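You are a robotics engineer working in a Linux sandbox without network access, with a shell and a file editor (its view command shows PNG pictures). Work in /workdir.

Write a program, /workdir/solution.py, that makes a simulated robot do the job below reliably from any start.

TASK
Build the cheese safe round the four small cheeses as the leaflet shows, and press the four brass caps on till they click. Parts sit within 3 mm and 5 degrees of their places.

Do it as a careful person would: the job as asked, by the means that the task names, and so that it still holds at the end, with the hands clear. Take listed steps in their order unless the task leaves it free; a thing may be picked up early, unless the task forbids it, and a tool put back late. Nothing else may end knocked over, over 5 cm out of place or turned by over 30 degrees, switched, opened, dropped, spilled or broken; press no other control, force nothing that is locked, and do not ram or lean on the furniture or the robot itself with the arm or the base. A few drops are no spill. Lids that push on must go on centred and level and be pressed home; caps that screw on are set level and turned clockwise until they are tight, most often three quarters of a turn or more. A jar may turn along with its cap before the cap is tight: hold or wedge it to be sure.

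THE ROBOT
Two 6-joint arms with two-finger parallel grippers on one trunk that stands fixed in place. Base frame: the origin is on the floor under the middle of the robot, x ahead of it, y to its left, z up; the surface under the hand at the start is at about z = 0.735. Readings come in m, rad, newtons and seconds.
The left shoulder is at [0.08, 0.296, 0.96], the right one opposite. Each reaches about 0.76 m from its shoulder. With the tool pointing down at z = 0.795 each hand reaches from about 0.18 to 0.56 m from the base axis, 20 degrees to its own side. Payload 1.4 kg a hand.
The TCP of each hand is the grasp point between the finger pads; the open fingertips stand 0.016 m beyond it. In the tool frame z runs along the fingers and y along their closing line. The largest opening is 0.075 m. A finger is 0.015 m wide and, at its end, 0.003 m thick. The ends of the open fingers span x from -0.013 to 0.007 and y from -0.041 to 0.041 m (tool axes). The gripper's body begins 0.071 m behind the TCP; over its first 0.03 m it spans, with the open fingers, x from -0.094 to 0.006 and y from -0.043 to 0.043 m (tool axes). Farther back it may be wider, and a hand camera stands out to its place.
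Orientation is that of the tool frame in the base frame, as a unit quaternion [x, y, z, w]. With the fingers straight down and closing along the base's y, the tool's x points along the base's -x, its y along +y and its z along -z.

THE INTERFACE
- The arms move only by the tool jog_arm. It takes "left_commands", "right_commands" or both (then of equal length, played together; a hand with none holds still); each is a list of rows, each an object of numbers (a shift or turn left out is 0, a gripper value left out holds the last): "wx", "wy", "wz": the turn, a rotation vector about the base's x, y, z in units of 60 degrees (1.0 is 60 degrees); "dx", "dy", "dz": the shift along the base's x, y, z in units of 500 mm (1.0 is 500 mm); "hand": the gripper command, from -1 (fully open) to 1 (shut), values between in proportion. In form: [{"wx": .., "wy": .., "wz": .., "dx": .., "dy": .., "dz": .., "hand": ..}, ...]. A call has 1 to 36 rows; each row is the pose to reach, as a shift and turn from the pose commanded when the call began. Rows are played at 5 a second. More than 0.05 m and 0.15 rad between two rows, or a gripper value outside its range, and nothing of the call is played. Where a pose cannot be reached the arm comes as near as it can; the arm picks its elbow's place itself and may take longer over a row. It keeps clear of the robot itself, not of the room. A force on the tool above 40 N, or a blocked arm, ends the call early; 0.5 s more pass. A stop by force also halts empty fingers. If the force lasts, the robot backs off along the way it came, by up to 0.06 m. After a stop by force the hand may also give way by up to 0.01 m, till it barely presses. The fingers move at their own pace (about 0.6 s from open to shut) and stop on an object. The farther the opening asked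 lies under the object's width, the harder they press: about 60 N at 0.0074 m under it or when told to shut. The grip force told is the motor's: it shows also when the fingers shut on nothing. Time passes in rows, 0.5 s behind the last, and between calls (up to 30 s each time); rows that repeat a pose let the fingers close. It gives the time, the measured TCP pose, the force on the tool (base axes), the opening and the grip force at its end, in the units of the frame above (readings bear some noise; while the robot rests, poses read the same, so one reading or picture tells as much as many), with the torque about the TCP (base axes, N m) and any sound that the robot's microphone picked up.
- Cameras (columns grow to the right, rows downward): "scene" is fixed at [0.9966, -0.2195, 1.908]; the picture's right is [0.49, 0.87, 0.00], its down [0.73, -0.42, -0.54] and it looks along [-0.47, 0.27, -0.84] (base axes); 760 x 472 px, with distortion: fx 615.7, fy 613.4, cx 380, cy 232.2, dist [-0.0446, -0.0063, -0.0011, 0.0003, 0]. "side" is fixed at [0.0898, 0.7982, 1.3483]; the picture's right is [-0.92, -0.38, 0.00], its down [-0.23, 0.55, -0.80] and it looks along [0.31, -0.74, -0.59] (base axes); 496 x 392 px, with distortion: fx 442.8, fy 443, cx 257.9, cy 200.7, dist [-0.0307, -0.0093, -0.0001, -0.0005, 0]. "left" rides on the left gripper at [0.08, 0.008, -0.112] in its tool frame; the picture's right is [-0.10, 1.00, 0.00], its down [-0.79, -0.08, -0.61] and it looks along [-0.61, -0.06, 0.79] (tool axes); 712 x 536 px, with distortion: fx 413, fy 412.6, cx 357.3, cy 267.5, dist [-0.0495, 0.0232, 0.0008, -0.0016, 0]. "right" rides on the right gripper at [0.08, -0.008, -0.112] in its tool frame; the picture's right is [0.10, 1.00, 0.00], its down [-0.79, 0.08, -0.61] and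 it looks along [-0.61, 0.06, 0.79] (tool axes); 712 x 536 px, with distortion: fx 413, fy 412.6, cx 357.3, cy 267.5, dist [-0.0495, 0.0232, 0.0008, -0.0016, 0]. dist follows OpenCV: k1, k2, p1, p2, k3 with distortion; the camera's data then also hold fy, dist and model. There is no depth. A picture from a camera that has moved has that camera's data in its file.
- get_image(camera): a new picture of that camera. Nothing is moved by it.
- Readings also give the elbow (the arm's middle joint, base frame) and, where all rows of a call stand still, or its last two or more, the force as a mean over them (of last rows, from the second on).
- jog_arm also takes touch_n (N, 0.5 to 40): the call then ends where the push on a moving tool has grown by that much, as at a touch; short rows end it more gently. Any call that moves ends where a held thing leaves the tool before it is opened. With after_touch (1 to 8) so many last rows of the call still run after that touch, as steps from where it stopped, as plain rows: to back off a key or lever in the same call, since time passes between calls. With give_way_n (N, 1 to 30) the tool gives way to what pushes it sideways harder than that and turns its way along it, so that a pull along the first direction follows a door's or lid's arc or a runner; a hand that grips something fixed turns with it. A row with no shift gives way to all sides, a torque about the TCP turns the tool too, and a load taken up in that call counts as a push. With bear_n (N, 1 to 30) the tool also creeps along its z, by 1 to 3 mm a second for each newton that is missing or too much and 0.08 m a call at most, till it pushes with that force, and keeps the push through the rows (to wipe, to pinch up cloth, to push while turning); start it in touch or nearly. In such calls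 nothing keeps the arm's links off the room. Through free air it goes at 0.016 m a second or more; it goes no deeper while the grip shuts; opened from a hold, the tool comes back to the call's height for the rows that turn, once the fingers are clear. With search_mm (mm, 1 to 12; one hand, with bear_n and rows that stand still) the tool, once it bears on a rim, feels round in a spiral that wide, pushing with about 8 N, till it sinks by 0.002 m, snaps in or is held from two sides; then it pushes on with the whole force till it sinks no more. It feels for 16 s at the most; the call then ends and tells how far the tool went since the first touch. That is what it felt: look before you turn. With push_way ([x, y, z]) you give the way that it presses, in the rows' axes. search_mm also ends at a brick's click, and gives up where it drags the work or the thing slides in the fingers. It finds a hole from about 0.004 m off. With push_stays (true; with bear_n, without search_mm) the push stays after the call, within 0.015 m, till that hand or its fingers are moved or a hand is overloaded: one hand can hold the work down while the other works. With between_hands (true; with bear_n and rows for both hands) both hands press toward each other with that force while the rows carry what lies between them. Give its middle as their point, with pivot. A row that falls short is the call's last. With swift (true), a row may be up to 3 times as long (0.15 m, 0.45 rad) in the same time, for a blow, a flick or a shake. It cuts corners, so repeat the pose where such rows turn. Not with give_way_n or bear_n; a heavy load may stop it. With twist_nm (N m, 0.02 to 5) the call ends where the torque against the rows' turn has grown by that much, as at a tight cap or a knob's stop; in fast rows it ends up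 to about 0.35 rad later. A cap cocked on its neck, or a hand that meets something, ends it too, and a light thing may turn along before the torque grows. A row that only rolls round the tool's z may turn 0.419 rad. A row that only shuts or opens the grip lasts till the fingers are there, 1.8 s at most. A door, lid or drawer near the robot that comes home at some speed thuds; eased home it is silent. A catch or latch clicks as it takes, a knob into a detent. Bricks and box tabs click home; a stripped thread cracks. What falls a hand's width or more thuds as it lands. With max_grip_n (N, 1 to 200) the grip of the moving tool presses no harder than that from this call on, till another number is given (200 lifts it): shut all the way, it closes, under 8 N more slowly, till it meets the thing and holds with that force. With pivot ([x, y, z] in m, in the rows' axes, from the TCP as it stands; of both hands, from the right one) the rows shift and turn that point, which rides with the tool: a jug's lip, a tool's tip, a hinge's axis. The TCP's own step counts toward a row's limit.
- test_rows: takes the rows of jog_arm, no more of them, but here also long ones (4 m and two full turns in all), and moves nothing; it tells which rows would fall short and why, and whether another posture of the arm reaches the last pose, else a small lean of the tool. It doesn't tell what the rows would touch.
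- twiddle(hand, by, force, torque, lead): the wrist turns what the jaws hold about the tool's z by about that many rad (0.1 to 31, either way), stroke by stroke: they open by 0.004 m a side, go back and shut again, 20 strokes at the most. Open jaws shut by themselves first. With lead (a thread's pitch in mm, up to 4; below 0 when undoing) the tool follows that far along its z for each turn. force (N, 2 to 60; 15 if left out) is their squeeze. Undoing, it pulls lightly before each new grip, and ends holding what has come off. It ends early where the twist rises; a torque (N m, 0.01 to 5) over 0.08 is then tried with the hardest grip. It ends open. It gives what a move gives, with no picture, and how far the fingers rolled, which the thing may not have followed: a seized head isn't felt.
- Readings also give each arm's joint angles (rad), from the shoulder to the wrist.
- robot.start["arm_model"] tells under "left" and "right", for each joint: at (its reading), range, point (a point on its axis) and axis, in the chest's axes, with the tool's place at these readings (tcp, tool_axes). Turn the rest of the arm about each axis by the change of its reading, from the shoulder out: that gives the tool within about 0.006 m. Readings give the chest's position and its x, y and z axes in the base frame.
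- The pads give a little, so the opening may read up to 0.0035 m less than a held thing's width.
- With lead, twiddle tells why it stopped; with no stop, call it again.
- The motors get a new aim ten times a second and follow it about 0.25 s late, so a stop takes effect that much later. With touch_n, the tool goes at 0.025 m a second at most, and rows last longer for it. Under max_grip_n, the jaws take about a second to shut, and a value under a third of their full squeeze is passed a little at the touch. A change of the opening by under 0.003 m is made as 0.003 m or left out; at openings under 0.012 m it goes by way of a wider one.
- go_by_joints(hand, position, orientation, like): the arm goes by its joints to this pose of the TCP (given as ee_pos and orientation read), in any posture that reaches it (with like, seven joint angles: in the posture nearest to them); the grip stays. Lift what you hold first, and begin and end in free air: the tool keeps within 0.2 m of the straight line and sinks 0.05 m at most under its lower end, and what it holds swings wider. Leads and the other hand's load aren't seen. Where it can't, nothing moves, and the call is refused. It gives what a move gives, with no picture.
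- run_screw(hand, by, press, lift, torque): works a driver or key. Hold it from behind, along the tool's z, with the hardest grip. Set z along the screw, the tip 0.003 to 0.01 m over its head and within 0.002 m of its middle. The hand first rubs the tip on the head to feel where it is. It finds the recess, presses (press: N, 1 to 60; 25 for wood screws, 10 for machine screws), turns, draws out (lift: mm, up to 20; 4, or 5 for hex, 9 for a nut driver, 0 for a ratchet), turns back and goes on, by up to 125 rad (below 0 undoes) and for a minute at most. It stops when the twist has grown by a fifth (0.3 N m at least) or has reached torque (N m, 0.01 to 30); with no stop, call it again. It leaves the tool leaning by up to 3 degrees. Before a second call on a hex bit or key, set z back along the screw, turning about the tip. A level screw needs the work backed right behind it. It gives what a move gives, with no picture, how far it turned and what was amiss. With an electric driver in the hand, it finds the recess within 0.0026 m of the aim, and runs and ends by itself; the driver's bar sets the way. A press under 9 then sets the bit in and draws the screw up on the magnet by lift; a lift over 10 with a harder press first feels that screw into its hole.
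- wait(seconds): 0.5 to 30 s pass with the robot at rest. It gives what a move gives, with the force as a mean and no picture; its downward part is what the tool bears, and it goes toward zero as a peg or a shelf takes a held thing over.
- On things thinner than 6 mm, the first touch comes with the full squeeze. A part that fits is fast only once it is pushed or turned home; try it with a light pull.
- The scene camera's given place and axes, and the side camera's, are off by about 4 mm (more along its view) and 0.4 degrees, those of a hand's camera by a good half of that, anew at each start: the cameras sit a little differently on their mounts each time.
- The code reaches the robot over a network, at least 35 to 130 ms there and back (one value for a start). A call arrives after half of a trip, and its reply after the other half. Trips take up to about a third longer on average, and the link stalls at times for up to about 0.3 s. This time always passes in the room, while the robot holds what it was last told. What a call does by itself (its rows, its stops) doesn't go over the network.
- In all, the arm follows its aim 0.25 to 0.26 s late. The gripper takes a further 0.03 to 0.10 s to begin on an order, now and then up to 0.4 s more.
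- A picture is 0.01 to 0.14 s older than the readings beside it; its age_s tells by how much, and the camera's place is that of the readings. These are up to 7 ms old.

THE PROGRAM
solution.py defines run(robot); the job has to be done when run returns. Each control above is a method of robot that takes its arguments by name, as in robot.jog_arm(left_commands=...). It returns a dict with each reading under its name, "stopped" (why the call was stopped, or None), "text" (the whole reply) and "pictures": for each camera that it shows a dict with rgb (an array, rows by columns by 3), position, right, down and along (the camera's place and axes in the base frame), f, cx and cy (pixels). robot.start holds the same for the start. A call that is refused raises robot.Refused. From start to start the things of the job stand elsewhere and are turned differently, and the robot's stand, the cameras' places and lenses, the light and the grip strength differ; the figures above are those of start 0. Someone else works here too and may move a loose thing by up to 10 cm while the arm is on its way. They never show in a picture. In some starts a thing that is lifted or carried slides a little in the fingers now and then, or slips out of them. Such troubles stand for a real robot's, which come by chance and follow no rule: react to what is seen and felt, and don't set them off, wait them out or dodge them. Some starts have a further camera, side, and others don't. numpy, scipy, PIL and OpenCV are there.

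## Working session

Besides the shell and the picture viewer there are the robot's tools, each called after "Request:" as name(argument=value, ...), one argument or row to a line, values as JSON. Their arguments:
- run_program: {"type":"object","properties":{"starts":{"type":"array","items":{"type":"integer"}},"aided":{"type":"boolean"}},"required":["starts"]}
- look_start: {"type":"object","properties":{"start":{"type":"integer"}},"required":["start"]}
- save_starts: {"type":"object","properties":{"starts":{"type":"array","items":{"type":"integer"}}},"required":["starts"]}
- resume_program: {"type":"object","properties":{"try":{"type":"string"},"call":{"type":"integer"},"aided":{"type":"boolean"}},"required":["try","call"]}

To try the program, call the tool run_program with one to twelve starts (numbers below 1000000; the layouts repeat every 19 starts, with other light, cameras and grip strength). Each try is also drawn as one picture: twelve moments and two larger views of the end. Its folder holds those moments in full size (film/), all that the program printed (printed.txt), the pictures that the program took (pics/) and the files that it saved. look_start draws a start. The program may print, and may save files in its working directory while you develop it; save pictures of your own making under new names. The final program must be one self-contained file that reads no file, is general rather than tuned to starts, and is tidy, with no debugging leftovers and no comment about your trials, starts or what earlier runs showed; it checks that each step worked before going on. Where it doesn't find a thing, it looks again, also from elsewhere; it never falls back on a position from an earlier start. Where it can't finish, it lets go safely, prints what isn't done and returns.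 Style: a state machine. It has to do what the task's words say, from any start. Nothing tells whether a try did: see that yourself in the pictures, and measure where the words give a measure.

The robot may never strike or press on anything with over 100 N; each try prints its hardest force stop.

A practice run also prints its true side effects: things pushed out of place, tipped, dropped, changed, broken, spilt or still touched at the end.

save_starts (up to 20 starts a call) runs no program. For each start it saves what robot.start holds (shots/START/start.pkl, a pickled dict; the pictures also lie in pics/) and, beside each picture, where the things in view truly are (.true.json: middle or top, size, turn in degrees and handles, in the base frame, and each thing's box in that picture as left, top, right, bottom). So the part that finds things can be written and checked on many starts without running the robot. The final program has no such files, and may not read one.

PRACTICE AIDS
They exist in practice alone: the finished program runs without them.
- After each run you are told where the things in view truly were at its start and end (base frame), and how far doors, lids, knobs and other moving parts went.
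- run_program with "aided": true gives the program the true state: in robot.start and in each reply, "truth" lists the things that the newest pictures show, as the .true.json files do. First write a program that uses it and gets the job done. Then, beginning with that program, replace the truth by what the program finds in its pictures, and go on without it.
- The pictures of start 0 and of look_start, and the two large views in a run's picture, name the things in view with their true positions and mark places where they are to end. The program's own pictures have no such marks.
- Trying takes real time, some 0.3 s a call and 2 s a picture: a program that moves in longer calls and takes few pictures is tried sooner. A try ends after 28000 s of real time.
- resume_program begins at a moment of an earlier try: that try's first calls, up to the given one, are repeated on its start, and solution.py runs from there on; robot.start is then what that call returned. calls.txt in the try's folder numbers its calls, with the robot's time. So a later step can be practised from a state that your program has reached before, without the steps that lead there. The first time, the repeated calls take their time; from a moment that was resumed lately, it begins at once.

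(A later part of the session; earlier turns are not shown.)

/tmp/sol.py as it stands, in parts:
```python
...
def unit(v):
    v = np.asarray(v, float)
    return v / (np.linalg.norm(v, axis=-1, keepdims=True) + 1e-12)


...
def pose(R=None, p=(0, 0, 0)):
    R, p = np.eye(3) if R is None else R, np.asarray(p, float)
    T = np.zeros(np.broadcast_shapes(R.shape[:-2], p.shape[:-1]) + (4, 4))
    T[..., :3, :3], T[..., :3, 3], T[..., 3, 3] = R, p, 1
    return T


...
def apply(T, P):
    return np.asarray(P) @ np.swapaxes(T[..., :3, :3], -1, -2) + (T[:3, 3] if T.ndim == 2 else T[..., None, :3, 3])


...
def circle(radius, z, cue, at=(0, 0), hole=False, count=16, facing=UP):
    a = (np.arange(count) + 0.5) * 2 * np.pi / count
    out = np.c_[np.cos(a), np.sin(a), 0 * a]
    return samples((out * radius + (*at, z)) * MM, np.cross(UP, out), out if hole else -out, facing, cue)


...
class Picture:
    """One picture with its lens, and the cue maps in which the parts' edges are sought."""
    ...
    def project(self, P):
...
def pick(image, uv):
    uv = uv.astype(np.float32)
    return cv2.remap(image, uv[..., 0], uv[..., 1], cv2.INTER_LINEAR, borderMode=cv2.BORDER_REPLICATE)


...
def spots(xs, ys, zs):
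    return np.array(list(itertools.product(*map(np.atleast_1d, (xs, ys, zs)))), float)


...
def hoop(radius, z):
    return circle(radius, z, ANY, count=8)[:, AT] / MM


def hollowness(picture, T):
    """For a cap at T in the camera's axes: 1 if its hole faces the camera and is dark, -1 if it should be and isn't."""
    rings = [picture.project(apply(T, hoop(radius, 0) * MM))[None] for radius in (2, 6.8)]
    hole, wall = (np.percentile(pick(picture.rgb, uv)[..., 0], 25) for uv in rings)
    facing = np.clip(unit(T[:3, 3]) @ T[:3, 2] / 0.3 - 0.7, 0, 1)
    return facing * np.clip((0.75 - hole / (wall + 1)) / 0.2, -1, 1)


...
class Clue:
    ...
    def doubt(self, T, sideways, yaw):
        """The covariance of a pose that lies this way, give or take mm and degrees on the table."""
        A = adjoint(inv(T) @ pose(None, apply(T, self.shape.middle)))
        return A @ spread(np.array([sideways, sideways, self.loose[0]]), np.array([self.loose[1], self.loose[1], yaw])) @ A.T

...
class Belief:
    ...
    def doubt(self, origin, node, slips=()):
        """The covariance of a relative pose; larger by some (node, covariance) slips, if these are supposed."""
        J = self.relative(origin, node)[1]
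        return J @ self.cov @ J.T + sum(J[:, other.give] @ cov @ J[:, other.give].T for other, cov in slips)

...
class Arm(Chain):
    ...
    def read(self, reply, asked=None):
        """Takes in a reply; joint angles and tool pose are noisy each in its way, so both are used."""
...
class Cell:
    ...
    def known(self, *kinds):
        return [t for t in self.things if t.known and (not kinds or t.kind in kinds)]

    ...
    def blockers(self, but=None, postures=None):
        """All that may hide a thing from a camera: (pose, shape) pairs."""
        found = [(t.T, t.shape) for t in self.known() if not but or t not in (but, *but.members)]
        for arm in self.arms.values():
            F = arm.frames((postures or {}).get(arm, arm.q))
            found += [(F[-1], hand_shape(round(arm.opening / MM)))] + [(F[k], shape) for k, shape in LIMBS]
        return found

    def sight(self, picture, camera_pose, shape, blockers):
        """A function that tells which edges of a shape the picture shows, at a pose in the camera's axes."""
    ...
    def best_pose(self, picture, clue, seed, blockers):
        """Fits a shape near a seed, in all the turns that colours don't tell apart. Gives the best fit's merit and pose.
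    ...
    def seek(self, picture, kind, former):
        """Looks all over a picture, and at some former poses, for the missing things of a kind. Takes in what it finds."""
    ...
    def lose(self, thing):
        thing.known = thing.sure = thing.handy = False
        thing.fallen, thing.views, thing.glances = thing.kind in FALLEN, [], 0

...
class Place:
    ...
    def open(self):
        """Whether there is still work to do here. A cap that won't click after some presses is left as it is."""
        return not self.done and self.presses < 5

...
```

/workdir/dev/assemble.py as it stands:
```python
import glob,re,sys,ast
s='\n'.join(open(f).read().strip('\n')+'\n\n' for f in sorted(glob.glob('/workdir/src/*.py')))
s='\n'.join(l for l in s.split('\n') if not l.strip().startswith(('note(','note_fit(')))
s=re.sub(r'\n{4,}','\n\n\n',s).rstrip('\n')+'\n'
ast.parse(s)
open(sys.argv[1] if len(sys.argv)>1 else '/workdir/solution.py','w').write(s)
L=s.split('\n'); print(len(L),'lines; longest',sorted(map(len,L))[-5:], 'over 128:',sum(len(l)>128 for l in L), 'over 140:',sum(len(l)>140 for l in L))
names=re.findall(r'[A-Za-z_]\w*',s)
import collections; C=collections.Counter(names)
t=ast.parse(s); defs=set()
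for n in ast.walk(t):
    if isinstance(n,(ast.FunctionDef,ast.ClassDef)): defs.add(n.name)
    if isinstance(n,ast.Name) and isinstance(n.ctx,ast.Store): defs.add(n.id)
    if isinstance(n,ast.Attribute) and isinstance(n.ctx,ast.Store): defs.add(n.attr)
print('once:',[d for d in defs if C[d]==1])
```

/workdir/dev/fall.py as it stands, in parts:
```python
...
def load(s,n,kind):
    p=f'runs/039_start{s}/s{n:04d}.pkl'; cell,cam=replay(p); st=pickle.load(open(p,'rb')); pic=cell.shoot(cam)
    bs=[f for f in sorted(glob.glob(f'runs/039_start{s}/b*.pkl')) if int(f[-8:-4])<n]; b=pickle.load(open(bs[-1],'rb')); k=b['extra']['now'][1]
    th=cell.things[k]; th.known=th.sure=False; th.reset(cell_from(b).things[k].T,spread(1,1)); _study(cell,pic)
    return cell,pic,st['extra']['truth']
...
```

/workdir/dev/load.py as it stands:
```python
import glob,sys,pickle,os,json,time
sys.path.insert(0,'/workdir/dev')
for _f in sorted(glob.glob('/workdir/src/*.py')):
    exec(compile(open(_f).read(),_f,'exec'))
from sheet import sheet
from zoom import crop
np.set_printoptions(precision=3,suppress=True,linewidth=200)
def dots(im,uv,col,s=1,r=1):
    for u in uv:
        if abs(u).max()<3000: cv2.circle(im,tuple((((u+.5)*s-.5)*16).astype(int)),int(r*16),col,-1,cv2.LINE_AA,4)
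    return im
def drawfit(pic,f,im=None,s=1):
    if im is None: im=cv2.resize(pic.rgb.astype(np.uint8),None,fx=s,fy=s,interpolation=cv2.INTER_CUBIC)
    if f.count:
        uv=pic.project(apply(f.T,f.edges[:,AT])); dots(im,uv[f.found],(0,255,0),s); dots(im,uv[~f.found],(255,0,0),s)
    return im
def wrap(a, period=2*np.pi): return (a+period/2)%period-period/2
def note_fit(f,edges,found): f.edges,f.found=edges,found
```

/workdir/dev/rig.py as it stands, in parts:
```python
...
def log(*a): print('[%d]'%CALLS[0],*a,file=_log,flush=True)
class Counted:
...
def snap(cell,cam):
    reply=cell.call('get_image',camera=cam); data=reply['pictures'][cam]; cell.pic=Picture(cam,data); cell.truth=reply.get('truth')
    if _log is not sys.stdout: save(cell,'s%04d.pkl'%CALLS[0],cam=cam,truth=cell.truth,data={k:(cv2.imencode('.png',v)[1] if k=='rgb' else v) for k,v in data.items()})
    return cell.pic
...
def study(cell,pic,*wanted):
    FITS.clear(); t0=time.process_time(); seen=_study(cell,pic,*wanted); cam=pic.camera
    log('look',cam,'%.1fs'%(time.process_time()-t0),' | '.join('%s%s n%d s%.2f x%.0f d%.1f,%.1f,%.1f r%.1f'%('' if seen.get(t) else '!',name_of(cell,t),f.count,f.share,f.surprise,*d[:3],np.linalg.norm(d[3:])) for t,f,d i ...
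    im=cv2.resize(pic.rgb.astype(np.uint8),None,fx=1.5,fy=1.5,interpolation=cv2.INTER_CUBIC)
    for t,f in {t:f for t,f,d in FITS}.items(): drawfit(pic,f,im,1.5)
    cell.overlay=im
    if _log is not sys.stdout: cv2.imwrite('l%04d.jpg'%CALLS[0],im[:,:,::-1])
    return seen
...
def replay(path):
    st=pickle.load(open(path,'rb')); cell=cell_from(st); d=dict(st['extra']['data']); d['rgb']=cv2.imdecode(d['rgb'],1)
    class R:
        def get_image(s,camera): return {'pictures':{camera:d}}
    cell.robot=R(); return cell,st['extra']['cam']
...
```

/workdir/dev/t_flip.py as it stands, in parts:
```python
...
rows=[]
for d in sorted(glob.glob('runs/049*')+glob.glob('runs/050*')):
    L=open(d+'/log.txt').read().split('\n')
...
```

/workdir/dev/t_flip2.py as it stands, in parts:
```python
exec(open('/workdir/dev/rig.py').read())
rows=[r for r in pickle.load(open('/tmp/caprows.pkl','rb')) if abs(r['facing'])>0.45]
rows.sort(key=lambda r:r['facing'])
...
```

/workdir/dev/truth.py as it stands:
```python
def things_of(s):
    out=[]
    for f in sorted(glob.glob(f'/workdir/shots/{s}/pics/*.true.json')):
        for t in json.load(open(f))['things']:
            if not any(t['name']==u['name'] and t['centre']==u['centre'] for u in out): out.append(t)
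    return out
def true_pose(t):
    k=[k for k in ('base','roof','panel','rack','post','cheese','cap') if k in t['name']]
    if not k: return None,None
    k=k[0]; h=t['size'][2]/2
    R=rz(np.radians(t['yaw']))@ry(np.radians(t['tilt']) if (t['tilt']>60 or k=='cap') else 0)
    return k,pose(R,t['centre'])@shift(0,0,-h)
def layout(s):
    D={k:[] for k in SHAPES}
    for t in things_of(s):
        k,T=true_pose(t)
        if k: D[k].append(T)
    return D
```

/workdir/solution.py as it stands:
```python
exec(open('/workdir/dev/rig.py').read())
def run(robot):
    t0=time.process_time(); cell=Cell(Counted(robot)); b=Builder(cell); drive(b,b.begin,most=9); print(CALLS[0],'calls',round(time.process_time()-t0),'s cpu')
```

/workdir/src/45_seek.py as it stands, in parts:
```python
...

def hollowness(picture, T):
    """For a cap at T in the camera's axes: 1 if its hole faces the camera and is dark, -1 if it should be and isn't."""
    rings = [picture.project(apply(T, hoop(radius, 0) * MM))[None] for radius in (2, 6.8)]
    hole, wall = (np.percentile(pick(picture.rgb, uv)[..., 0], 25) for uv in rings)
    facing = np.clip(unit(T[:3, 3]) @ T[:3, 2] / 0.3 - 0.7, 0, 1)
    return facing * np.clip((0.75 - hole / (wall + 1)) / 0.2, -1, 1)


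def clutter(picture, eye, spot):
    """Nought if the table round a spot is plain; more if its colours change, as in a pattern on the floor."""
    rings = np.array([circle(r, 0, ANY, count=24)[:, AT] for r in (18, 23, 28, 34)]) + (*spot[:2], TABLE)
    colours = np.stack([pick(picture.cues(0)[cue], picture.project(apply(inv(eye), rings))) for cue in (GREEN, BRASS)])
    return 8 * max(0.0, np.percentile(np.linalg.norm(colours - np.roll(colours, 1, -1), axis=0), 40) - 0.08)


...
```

View /workdir/v/a.png

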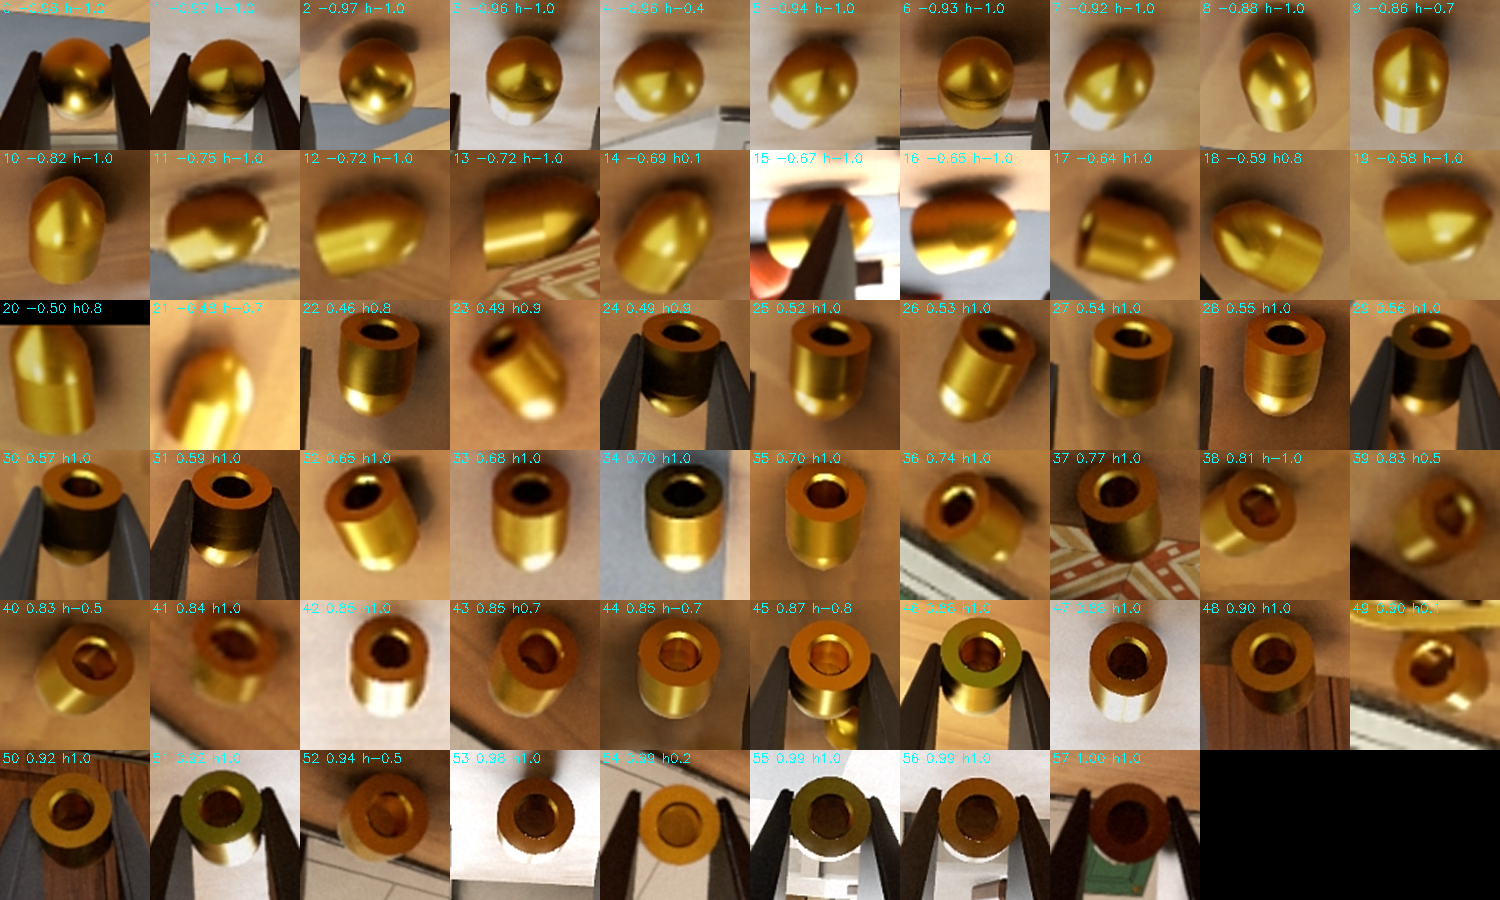

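```bash
cd /workdir && cat > dev/t_flip3.py <<'EOF'
exec(open('/workdir/dev/rig.py').read())
rows=[r for r in pickle.load(open('/tmp/caprows.pkl','rb')) if abs(r['facing'])>0.3]
rows.sort(key=lambda r:r['facing'])
for n in (668,670,676):
    f='runs/050_start140/s%04d.pkl'%n; cell,cam=replay(f)
    t=min([t for t in cell.known('cap') if not t.home],key=lambda t:np.linalg.norm(t.middle-(0.63,0.02,0.75)))
    C=inv(cell.cameras[cam].T)@t.T@pose(rx(np.pi),(0,0,0.024))
    rows.append(dict(f=f,cam=cam,k=cell.things.index(t),C=C,facing=unit(C[:3,3])@C[:3,2],held=bool(t.hand)))
FLIP=pose(rx(np.pi),(0,0,0.024)); out=[]
for i,r in enumerate(rows):
    cell,cam=replay(r['f']); pic=Picture(cam,cell.robot.get_image(cam)['pictures'][cam]); eye=cell.cameras[cam].T; t=cell.things[r['k']]
    H=r['C'] if r['facing']>0 else r['C']@FLIP
    clue=CLUES['cap'][0]; visible=cell.sight(pic,eye,clue.shape,cell.blockers(t))
    m=[]
    for G in (H,H@FLIP):
        fit=Fit(pic,visible,G,clue.doubt(eye@G,2.4,16),cell.rng,clue.shape.rough)
        if fit.count: fit=Fit(pic,visible,fit.T,clue.doubt(eye@fit.T,1.2,8),cell.rng,clue.shape.rough)
        m.append(fit)
    T=m[0].T
    def ring(rad,n=16): return np.log(pick(pic.rgb,pic.project(apply(T,circle(rad,0,ANY,count=n)[:,AT]))[None])[0]+12)
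    w=ring(7)[:,1]; even=np.subtract(*np.percentile(w,(85,15)))
    inner=np.vstack([ring(2),ring(4),ring(4.7)])[:,1]; diff=np.percentile(np.abs(inner-np.median(w)),75)
    print('%2d f%.2f d%.2f h%.1f even %.2f diff %.2f  merit hole %.2f dome %.2f'%(i,r['facing'],T[2,3],hollowness(pic,T),even,diff,*[f.share-0.1*f.misfit if f.count else 0 for f in m]))
EOF
python3 dev/t_flip3.py
```

```text
 0 f-0.98 d0.13 h-1.0 even 1.60 diff 0.48  merit hole 0.54 dome 0.67
 1 f-0.97 d0.13 h-1.0 even 1.13 diff 0.67  merit hole 0.88 dome 0.72
 2 f-0.97 d0.14 h-0.0 even 1.39 diff 0.52  merit hole 0.92 dome 0.98
 3 f-0.96 d0.13 h-1.0 even 0.77 diff 0.69  merit hole 0.98 dome 0.95
 4 f-0.96 d0.21 h-1.0 even 1.27 diff 0.65  merit hole 0.80 dome 0.86
 5 f-0.94 d0.22 h-1.0 even 1.38 diff 0.71  merit hole 0.92 dome 0.61
 6 f-0.93 d0.13 h-1.0 even 0.64 diff 0.75  merit hole 0.98 dome 0.98
 7 f-0.92 d0.22 h-1.0 even 1.31 diff 0.72  merit hole 0.95 dome 0.95
 8 f-0.88 d0.14 h-0.2 even 1.46 diff 0.56  merit hole 0.95 dome 0.95
 9 f-0.86 d0.14 h-0.7 even 1.11 diff 0.89  merit hole 0.92 dome 0.98
10 f-0.82 d0.14 h-1.0 even 1.12 diff 0.84  merit hole 0.82 dome 0.98
11 f-0.75 d0.37 h-1.0 even 1.84 diff 0.33  merit hole 0.84 dome 0.77
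12 f-0.72 d0.34 h-1.0 even 1.18 diff 0.52  merit hole 0.52 dome 0.82
13 f-0.72 d0.26 h-0.0 even 1.17 diff 0.53  merit hole 0.91 dome 0.68
14 f-0.69 d0.32 h-1.0 even 1.22 diff 0.49  merit hole 0.82 dome 0.82
15 f-0.67 d0.16 h1.0 even 1.30 diff 0.72  merit hole 0.80 dome 0.87
16 f-0.65 d0.16 h-1.0 even 1.69 diff 0.22  merit hole 0.59 dome 0.84
17 f-0.64 d0.29 h0.1 even 0.38 diff 0.61  merit hole 0.95 dome 0.63
18 f-0.59 d0.19 h-1.0 even 0.75 diff 0.62  merit hole 0.68 dome 0.98
19 f-0.58 d0.28 h-1.0 even 1.27 diff 0.86  merit hole 0.65 dome 0.89
20 f-0.50 d0.23 h-0.8 even 0.86 diff 0.64  merit hole 0.61 dome 0.99
21 f-0.48 d0.35 h-0.1 even 1.07 diff 0.45  merit hole 0.57 dome 0.77
22 f-0.45 d0.19 h-0.7 even 1.18 diff 0.40  merit hole 0.52 dome 0.77
23 f-0.41 d0.21 h-0.7 even 1.09 diff 0.34  merit hole 0.52 dome 0.85
24 f-0.39 d0.27 h-0.4 even 0.80 diff 0.31  merit hole 0.50 dome 0.98
25 f-0.38 d0.37 h-1.0 even 1.28 diff 0.57  merit hole 0.38 dome 0.71
26 f-0.38 d0.29 h-0.3 even 0.61 diff 0.27  merit hole 0.42 dome 0.98
27 f-0.37 d0.23 h-0.7 even 1.04 diff 0.37  merit hole 0.46 dome 0.89
28 f-0.37 d0.31 h-0.4 even 0.78 diff 0.33  merit hole 0.55 dome 0.92
29 f-0.36 d0.30 h-0.2 even 0.56 diff 0.25  merit hole 0.40 dome 0.98
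30 f-0.35 d0.31 h-0.5 even 0.45 diff 0.43  merit hole 0.43 dome 0.93
31 f0.30 d0.15 h0.3 even 0.49 diff 0.81  merit hole 0.95 dome 0.65
32 f0.30 d0.27 h0.4 even 0.37 diff 1.20  merit hole 0.76 dome 0.61
33 f0.31 d0.15 h0.3 even 0.13 diff 0.83  merit hole 0.98 dome 0.46
34 f0.31 d0.18 h0.3 even 0.31 diff 1.11  merit hole 0.92 dome 0.26
35 f0.32 d0.15 h0.4 even 0.23 diff 1.34  merit hole 0.93 dome 0.43
36 f0.32 d0.15 h0.4 even 0.23 diff 1.19  merit hole 0.88 dome 0.54
37 f0.32 d0.15 h0.3 even 0.11 diff 0.82  merit hole 0.92 dome 0.40
38 f0.32 d0.15 h0.3 even 0.20 diff 1.36  merit hole 0.74 dome 0.44
39 f0.32 d0.14 h0.3 even 0.08 diff 0.89  merit hole 0.94 dome 0.33
40 f0.32 d0.14 h0.4 even 0.24 diff 0.75  merit hole 0.93 dome 0.59
41 f0.32 d0.18 h0.2 even 0.24 diff 0.94  merit hole 0.89 dome 0.67
42 f0.32 d0.15 h0.4 even 0.17 diff 1.21  merit hole 0.97 dome 0.48
43 f0.32 d0.19 h0.4 even 0.31 diff 0.97  merit hole 0.98 dome 0.50
44 f0.33 d0.14 h0.4 even 0.04 diff 0.83  merit hole 0.97 dome 0.44
45 f0.33 d0.33 h0.4 even 0.32 diff 0.89  merit hole 0.92 dome 0.69
46 f0.34 d0.14 h0.4 even 0.05 diff 1.32  merit hole 0.97 dome 0.58
47 f0.36 d0.18 h0.5 even 0.26 diff 1.30  merit hole 0.87 dome 0.49
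48 f0.37 d0.30 h0.5 even 0.45 diff 1.13  merit hole 0.90 dome 0.55
49 f0.37 d0.28 h0.5 even 0.36 diff 0.64  merit hole 0.94 dome 0.47
50 f0.39 d0.14 h0.6 even 0.28 diff 1.15  merit hole 0.92 dome 0.55
51 f0.39 d0.15 h0.6 even 0.21 diff 1.15  merit hole 0.87 dome 0.70
52 f0.40 d0.15 h0.7 even 0.16 diff 1.13  merit hole 0.98 dome 0.49
53 f0.42 d0.14 h0.7 even 0.06 diff 1.11  merit hole 0.94 dome 0.52
54 f0.42 d0.14 h0.7 even 0.12 diff 1.54  merit hole 0.98 dome 0.56
55 f0.42 d0.14 h0.7 even 0.10 diff 1.18  merit hole 0.98 dome 0.62
56 f0.43 d0.23 h0.8 even 0.23 diff 1.20  merit hole 0.93 dome 0.49
57 f0.43 d0.18 h0.8 even 0.38 diff 1.48  merit hole 0.92 dome 0.61
58 f0.44 d0.18 h0.7 even 0.22 diff 1.06  merit hole 0.82 dome 0.48
59 f0.44 d0.18 h0.8 even 0.23 diff 1.27  merit hole 0.87 dome 0.56
60 f0.46 d0.14 h0.8 even 0.14 diff 1.33  merit hole 0.87 dome 0.36
61 f0.49 d0.34 h1.0 even 0.37 diff 0.92  merit hole 0.91 dome 0.68
62 f0.49 d0.14 h0.9 even 0.05 diff 1.49  merit hole 0.94 dome 0.40
63 f0.52 d0.15 h1.0 even 0.18 diff 1.46  merit hole 0.87 dome 0.58
64 f0.53 d0.23 h1.0 even 0.36 diff 1.27  merit hole 0.84 dome 0.58
65 f0.54 d0.15 h1.0 even 0.15 diff 1.44  merit hole 0.86 dome 0.46
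66 f0.55 d0.15 h1.0 even 0.25 diff 1.60  merit hole 0.98 dome 0.63
67 f0.56 d0.14 h1.0 even 0.19 diff 1.40  merit hole 0.87 dome 0.56
68 f0.57 d0.14 h1.0 even 0.04 diff 1.42  merit hole 0.90 dome 0.31
69 f0.59 d0.14 h1.0 even 0.05 diff 1.81  merit hole 0.91 dome 0.69
70 f0.65 d0.28 h1.0 even 0.39 diff 1.58  merit hole 0.96 dome 0.74
71 f0.68 d0.28 h1.0 even 0.43 diff 1.23  merit hole 0.99 dome 0.85
72 f0.70 d0.28 h1.0 even 0.50 diff 1.34  merit hole 0.88 dome 0.79
73 f0.70 d0.16 h1.0 even 0.19 diff 1.32  merit hole 0.98 dome 0.90
74 f0.74 d0.33 h1.0 even 0.31 diff 1.45  merit hole 0.90 dome 0.94
75 f0.77 d0.16 h1.0 even 0.23 diff 1.30  merit hole 0.95 dome 0.84
76 f0.81 d0.25 h0.7 even 0.36 diff 0.76  merit hole 0.95 dome 0.98
77 f0.83 d0.28 h0.5 even 0.27 diff 0.64  merit hole 0.84 dome 0.80
78 f0.83 d0.24 h-0.0 even 0.36 diff 0.69  merit hole 0.95 dome 0.98
79 f0.84 d0.30 h1.0 even 0.31 diff 0.83  merit hole 0.71 dome 0.57
80 f0.85 d0.34 h1.0 even 0.36 diff 1.47  merit hole 0.96 dome 0.98
81 f0.85 d0.14 h0.6 even 0.33 diff 0.87  merit hole 0.82 dome 0.91
82 f0.85 d0.14 h-0.8 even 0.23 diff 0.63  merit hole 0.95 dome 0.92
83 f0.87 d0.14 h-0.7 even 0.12 diff 0.52  merit hole 0.94 dome 0.97
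84 f0.88 d0.14 h1.0 even 0.18 diff 1.18  merit hole 0.94 dome 0.84
85 f0.88 d0.14 h1.0 even 0.27 diff 1.14  merit hole 0.98 dome 0.98
86 f0.90 d0.14 h1.0 even 0.24 diff 1.14  merit hole 0.95 dome 0.94
87 f0.90 d0.35 h1.0 even 0.19 diff 0.97  merit hole 0.90 dome 0.87
88 f0.92 d0.14 h1.0 even 0.17 diff 1.31  merit hole 0.94 dome 0.93
89 f0.92 d0.14 h1.0 even 0.11 diff 1.28  merit hole 0.99 dome 0.93
90 f0.94 d0.14 h-0.6 even 0.34 diff 0.44  merit hole 0.98 dome 0.82
91 f0.98 d0.14 h1.0 even 0.71 diff 0.83  merit hole 0.96 dome 0.87
92 f0.99 d0.14 h0.3 even 0.10 diff 0.61  merit hole 0.99 dome 0.84
93 f0.99 d0.13 h1.0 even 0.14 diff 0.95  merit hole 0.98 dome 0.92
94 f0.99 d0.13 h1.0 even 0.09 diff 0.92  merit hole 0.99 dome 0.98
95 f1.00 d0.14 h1.0 even 0.38 diff 0.63  merit hole 0.89 dome 0.90
96 f0.89 d0.13 h-1.0 even 0.43 diff 0.58  merit hole 0.86 dome 0.83
97 f0.98 d0.13 h-1.0 even 0.54 diff 0.36  merit hole 0.98 dome 0.98
98 f0.99 d0.13 h-0.4 even 0.08 diff 0.66  merit hole 0.91 dome 0.83
```

```bash
cd /workdir && python3 - <<'EOF'
s=open('dev/t_flip3.py').read()
s=s[:s.index("    def ring(")]+'''    def feat(T,step):
        ways=spots((-step,0,step),(-step,0,step),0)[:,None]
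        rim,hole=(np.log(pick(pic.rgb,pic.project(apply(T,(P+ways)*MM)))[...,1]+12) for P in (np.vstack([hoop(7,0),hoop(7,0)@rz(np.pi/8).T]),np.vstack([hoop(2,0),hoop(4,0),hoop(4.7,0)@rz(np.pi/8).T])))
        even=np.subtract(*np.percentile(rim,(85,15),1)); diff=np.percentile(np.abs(hole-np.median(rim,1)[:,None]),75,1)
        k=np.argmax(diff/(even+0.15)); return (diff/(even+0.15))[k]
    def feat8(T,step):
        ways=spots((-step,0,step),(-step,0,step),0)[:,None]
        rim,hole=(np.log(pick(pic.rgb,pic.project(apply(T,(P+ways)*MM)))[...,1]+12) for P in (hoop(7,0),np.vstack([hoop(2,0),hoop(4.5,0)])))
        even=np.std(rim,1); diff=np.abs(hole-rim.mean(1)[:,None]).mean(1)
        return (diff/(even+0.06)).max()
    out.append((r['facing'],hollowness(pic,T),feat(T,0),feat(T,1),feat8(T,0),feat8(T,0.8)))
out=np.array(out); np.set_printoptions(precision=1,linewidth=200)
for nm,sel in (('dome',out[:,0]<0),('hole<.6',(out[:,0]>0)&(out[:,0]<.6)),('hole>.6',out[:,0]>.6)):
    print(nm)
    for j in range(2,6): print('  ',np.sort(out[sel,j]))
'''
open('dev/t_flip4.py','w').write(s)
EOF
python3 dev/t_flip4.py
```

```text
dome
   [0.1 0.2 0.3 0.3 0.3 0.3 0.3 0.3 0.3 0.3 0.4 0.4 0.4 0.4 0.4 0.4 0.4 0.4 0.4 0.5 0.5 0.5 0.7 0.7 0.7 0.7 0.8 0.8 0.8 1.  1.1]
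   [0.2 0.3 0.3 0.4 0.4 0.4 0.4 0.4 0.4 0.4 0.4 0.5 0.5 0.5 0.5 0.5 0.5 0.6 0.6 0.7 0.7 0.7 0.7 0.8 0.8 0.8 0.8 0.9 1.  1.  1.6]
   [0.1 0.4 0.4 0.5 0.5 0.5 0.5 0.5 0.5 0.6 0.6 0.6 0.6 0.7 0.7 0.7 0.7 0.7 0.7 0.7 0.7 0.8 0.8 0.8 0.8 0.8 0.9 1.  1.1 1.1 1.7]
   [0.3 0.5 0.5 0.5 0.5 0.6 0.6 0.6 0.6 0.6 0.7 0.7 0.7 0.8 0.8 0.8 0.8 0.8 0.8 0.8 0.9 0.9 0.9 0.9 1.  1.  1.  1.1 1.1 1.4 1.8]
hole<.6
   [1.1 1.1 1.7 1.9 1.9 1.9 2.1 2.2 2.3 2.4 2.7 2.8 2.9 2.9 2.9 3.  3.  3.1 3.2 3.3 3.3 3.4 3.5 3.6 3.7 3.7 4.3 4.4 4.4 4.6 4.7 4.8 5.2 5.3 5.7 7.3 7.5 7.7 8.2]
   [1.3 1.8 2.4 2.7 2.8 3.  3.2 3.2 3.2 3.3 3.3 3.4 3.6 3.6 3.6 3.7 3.9 4.  4.  4.  4.3 4.3 4.4 4.4 4.5 4.6 4.8 5.2 5.2 5.4 5.4 5.4 5.5 6.3 6.6 7.4 7.7 7.7 8.4]
   [ 1.5  2.2  2.2  2.9  2.9  3.5  3.5  3.6  3.6  3.6  3.6  3.8  3.8  4.1  4.2  4.5  4.5  4.5  4.8  4.9  4.9  5.   5.2  5.3  6.   6.1  6.3  6.5  6.8  6.9  6.9  7.4  7.9  8.2  8.4  9.5 12.5 13.4 14.3]
   [ 1.7  2.5  3.1  3.7  3.9  4.1  4.1  4.3  4.4  4.5  4.7  4.8  4.8  5.   5.1  5.2  5.4  5.7  5.7  5.7  6.1  6.1  6.1  6.3  6.8  6.9  6.9  6.9  7.4  7.9  8.4  8.4  8.6  8.8  9.3  9.7 13.4 13.4 14.3]
hole>.6
   [0.7 0.7 0.9 0.9 1.1 1.2 1.4 1.5 1.6 1.7 1.8 1.9 2.  2.1 2.6 2.6 2.6 2.7 2.7 2.8 3.  3.  3.1 3.4 3.4 3.5 3.7 3.7 5.5]
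   [0.7 0.7 0.9 1.1 1.2 1.5 1.6 1.7 1.8 2.  2.5 2.6 2.6 2.6 2.8 3.1 3.4 3.4 3.5 3.5 3.7 3.9 4.2 4.4 4.5 4.7 4.8 4.9 5.5]
   [1.3 1.4 1.7 2.  2.  2.1 2.3 2.4 2.5 2.7 2.8 3.  3.1 3.6 4.1 4.2 4.4 4.5 5.1 5.2 5.7 5.7 5.8 6.  6.1 6.8 6.8 6.9 7. ]
   [1.3 1.4 1.7 2.1 2.2 2.3 2.4 2.5 3.  3.2 3.4 3.6 4.4 4.4 4.6 4.9 5.1 5.1 5.7 5.9 5.9 5.9 6.  6.1 6.9 7.  7.5 7.5 7.8]
```

```bash
cd /workdir && cat > dev/t_flip5.py <<'EOF'
exec(open('/workdir/dev/rig.py').read())
rows=[r for r in pickle.load(open('/tmp/caprows.pkl','rb')) if abs(r['facing'])>0.3]
rows.sort(key=lambda r:r['facing'])
for n in (665,668,670,676):
    f='runs/050_start140/s%04d.pkl'%n; cell,cam=replay(f)
    t=min([t for t in cell.known('cap') if not t.home],key=lambda t:np.linalg.norm(t.middle-(0.63,0.02,0.75)))
    C=inv(cell.cameras[cam].T)@t.T@(pose(rx(np.pi),(0,0,0.024)) if n>665 else np.eye(4))
    rows.append(dict(f=f,cam=cam,k=cell.things.index(t),C=C,facing=unit(C[:3,3])@C[:3,2],held=bool(t.hand)))
old=hollowness
def new(level):
  def h(picture, T):
    rings = [picture.project(apply(T, P * MM))[None] for P in (np.vstack([hoop(2, 0), hoop(4.5, 0)]), hoop(7, 0))]
    hole, rim = (np.log(pick(picture.rgb, uv)[..., 1] + 12) for uv in rings)
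    facing = np.clip(unit(T[:3, 3]) @ T[:3, 2] / 0.3 - 0.7, 0, 1)
    return facing * np.clip(2 * np.log(np.abs(hole - rim.mean()).mean() / (rim.std() + 0.06) / level + 0.01), -1, 1)
  return h
res=[]
for i,r in enumerate(rows):
    cell,cam=replay(r['f']); pic=Picture(cam,cell.robot.get_image(cam)['pictures'][cam]); eye=cell.cameras[cam].T; t=cell.things[r['k']]
    if r['held']: continue
    S=eye@r['C']; o=[]
    for h in (old,new(1.2),new(1.5)):
        hollowness=h; cell.rng=np.random.default_rng(0)
        m,T=cell.best_pose(pic,CLUES['cap'][0],S,cell.blockers(t)); o+=[m,T[:3,2]@S[:3,2]]
    res.append(o)
    if min(o[1::2])<0.85: print(i,r['f'][5:],'f%.2f d%.2f'%(r['facing'],r['C'][2,3]),np.array(o))
res=np.array(res); print(len(res),(res[:,1::2]<0.85).sum(0))
EOF
time python3 dev/t_flip5.py
```

```text
13 050_start143/s0010.pkl f-0.72 d0.26 [ 0.9  -0.66  0.9  -0.66  0.9  -0.66]
15 049_start118/s0557.pkl f-0.67 d0.18 [ 1.   -0.99  0.9   0.7   0.9   0.7 ]
17 049_start120/s0014.pkl f-0.64 d0.30 [ 0.99 -0.78  0.98 -0.78  0.98 -0.78]
25 049_start118/s0034.pkl f-0.38 d0.38 [0.74 0.02 0.74 0.02 0.74 0.02]
78 049_start115/s0490.pkl f0.83 d0.24 [ 0.95 -0.99  1.2   0.99  1.12  0.99]
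82 049_start115/s0626.pkl f0.85 d0.14 [ 0.92 -1.    1.21  1.    1.21  1.  ]
90 050_start141/s0672.pkl f0.94 d0.14 [ 0.82 -1.    1.15  1.    1.04  1.  ]
96 050_start140/s0665.pkl f0.85 d0.14 [ 0.91 -1.    0.99  1.    0.91 -1.  ]
97 050_start140/s0668.pkl f0.89 d0.13 [ 0.84 -1.    0.86  1.    0.84 -1.  ]
98 050_start140/s0670.pkl f0.98 d0.13 [ 0.92 -1.    1.07  0.99  0.92 -1.  ]
78 [10  4  7]
real	0m42.384s
user	0m42.180s
sys	0m0.392s
```

```bash
cd /workdir && cat dev/ed.py && cp -r src /tmp/src_050 && python3 - <<'EOF'
exec(open('dev/ed.py').read())
s=open('src/45_seek.py').read()
a=s.index('def hollowness'); b=s.index('def clutter')
s=s[:a]+'''def hollowness(picture, T):
    """For a cap at T in the camera's axes, open end forward: 1 if a hole shows in an evenly lit rim, -1 if none does."""
    rings = [picture.project(apply(T, P * MM))[None] for P in (np.vstack([hoop(2, 0), hoop(4.5, 0)]), hoop(7, 0))]
    hole, rim = (np.log(pick(picture.rgb, uv)[..., 1] + 12) for uv in rings)
    facing = np.clip(unit(T[:3, 3]) @ T[:3, 2] / 0.3 - 0.7, 0, 1)
    return facing * np.clip(2 * np.log(np.abs(hole - rim.mean()).mean() / (1.2 * rim.std() + 0.07) + 0.01), -1, 1)


'''+s[b:]
open('src/45_seek.py','w').write(s)
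EOF
ls dev/*.py | tr '\n' ' '; (time python3 dev/t.py 4) 2>&1 | tail -6
```

```text
def sub(p,*pairs):
    p='/workdir/src/'+p if '/' not in p else p
    s=open(p).read()
    for a,b in pairs:
        assert s.count(a)==1,(p,a,s.count(a)); s=s.replace(a,b)
    open(p,'w').write(s)
def block(p,a,b,new):
    p='/workdir/src/'+p if '/' not in p else p
    s=open(p).read(); i=s.index(a); j=len(s) if b is None else s.index(b,i+1); open(p,'w').write(s[:i]+new+s[j:])
dev/armfit.py dev/assemble.py dev/base.py dev/batch.py dev/calib.py dev/capfeat.py dev/capfit.py dev/caps.py dev/chain.py dev/chl.py dev/chs.py dev/det.py dev/droptest.py dev/ed.py dev/edges.py dev/err.py dev/fake.py dev/fall.py dev/fallv.py dev/feas.py dev/fingerfit.py dev/fit0.py dev/flip.py dev/geom.py dev/kin_check.py dev/lib0.py dev/load.py dev/mid.py dev/ortho.py dev/partfit.py dev/pics.py dev/plot.py dev/rescue.py dev/rig.py dev/sheet.py dev/show.py dev/t.py dev/t2.py dev/t3.py dev/t4.py dev/t5.py dev/t_flip.py dev/t_flip2.py dev/t_flip3.py dev/t_flip4.py dev/t_flip5.py dev/tab.py dev/tmpmodels.py dev/tp.py dev/tr.py dev/truth.py dev/why.py dev/zoom.py The cheese safe is built.
75.87195301055908 4608 [763]

real	1m16.388s
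user	1m49.710s
sys	0m1.402s
```

```bash
cd /workdir && cat > dev/t_flip6.py <<'EOF'
exec(open('/workdir/dev/rig.py').read())
note=lambda *a:None
new=hollowness
def old(picture, T):
    rings = [picture.project(apply(T, hoop(radius, 0) * MM))[None] for radius in (2, 6.8)]
    hole, wall = (np.percentile(pick(picture.rgb, uv)[..., 0], 25) for uv in rings)
    facing = np.clip(unit(T[:3, 3]) @ T[:3, 2] / 0.3 - 0.7, 0, 1)
    return facing * np.clip((0.75 - hole / (wall + 1)) / 0.2, -1, 1)
tot=collections.Counter()
for d in sorted(glob.glob('runs/049*')+glob.glob('runs/050*'))[int(sys.argv[1])::2]:
    fs=[f for f in sorted(glob.glob(d+'/s00[0-3]*.pkl'))]
    caps=[]
    for f in fs:
        for u in pickle.load(open(f,'rb'))['extra']['truth'] or []:
            if 'cap' in u['name']: caps.append(u['centre'])
    caps=np.array(caps)
    for f in fs[2:12]:
        for nm,h in (('old',old),('new',new)):
            hollowness=h; cell,cam=replay(f)
            if not cell.known('base'): continue
            pic=Picture(cam,cell.robot.get_image(cam)['pictures'][cam])
            for t in cell.known('cap'): cell.lose(t)
            cell.dropped=[]; cell.study(pic); cell.seek(pic,'cap',[])
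            for t in cell.known('cap'):
                tot[cam in SIDES,np.linalg.norm(caps-t.middle,axis=1).min()<0.02,nm]+=1
for k in sorted(tot): print(k,tot[k])
EOF
nproc; (OMP_NUM_THREADS=1 timeout 550 python3 dev/t_flip6.py 0 | grep -v '^\[' > /tmp/a0.txt & OMP_NUM_THREADS=1 timeout 550 python3 dev/t_flip6.py 1 | grep -v '^\[' > /tmp/a1.txt; wait); paste /tmp/a0.txt /tmp/a1.txt
```

```text
2
(True, np.False_, 'new') 125	(True, np.False_, 'new') 133
(True, np.False_, 'old') 127	(True, np.False_, 'old') 132
(True, np.True_, 'new') 40	(True, np.True_, 'new') 30
(True, np.True_, 'old') 41	(True, np.True_, 'old') 30
```

```bash
cd /workdir && python3 dev/assemble.py && wc -l solution.py && cp solution.py /tmp/final_051.py && grep -n "note(\|open(\|truth\|pickle" solution.py; awk 'length>128' solution.py | wc -l; df -h /workdir | tail -1
```

```text
2644 lines; longest [128, 128, 128, 128, 128] over 128: 0 over 140: 0
once: []
2643 solution.py
1844:    def open(self):
0
/dev/vda        252G   41G   41G  50% /
```

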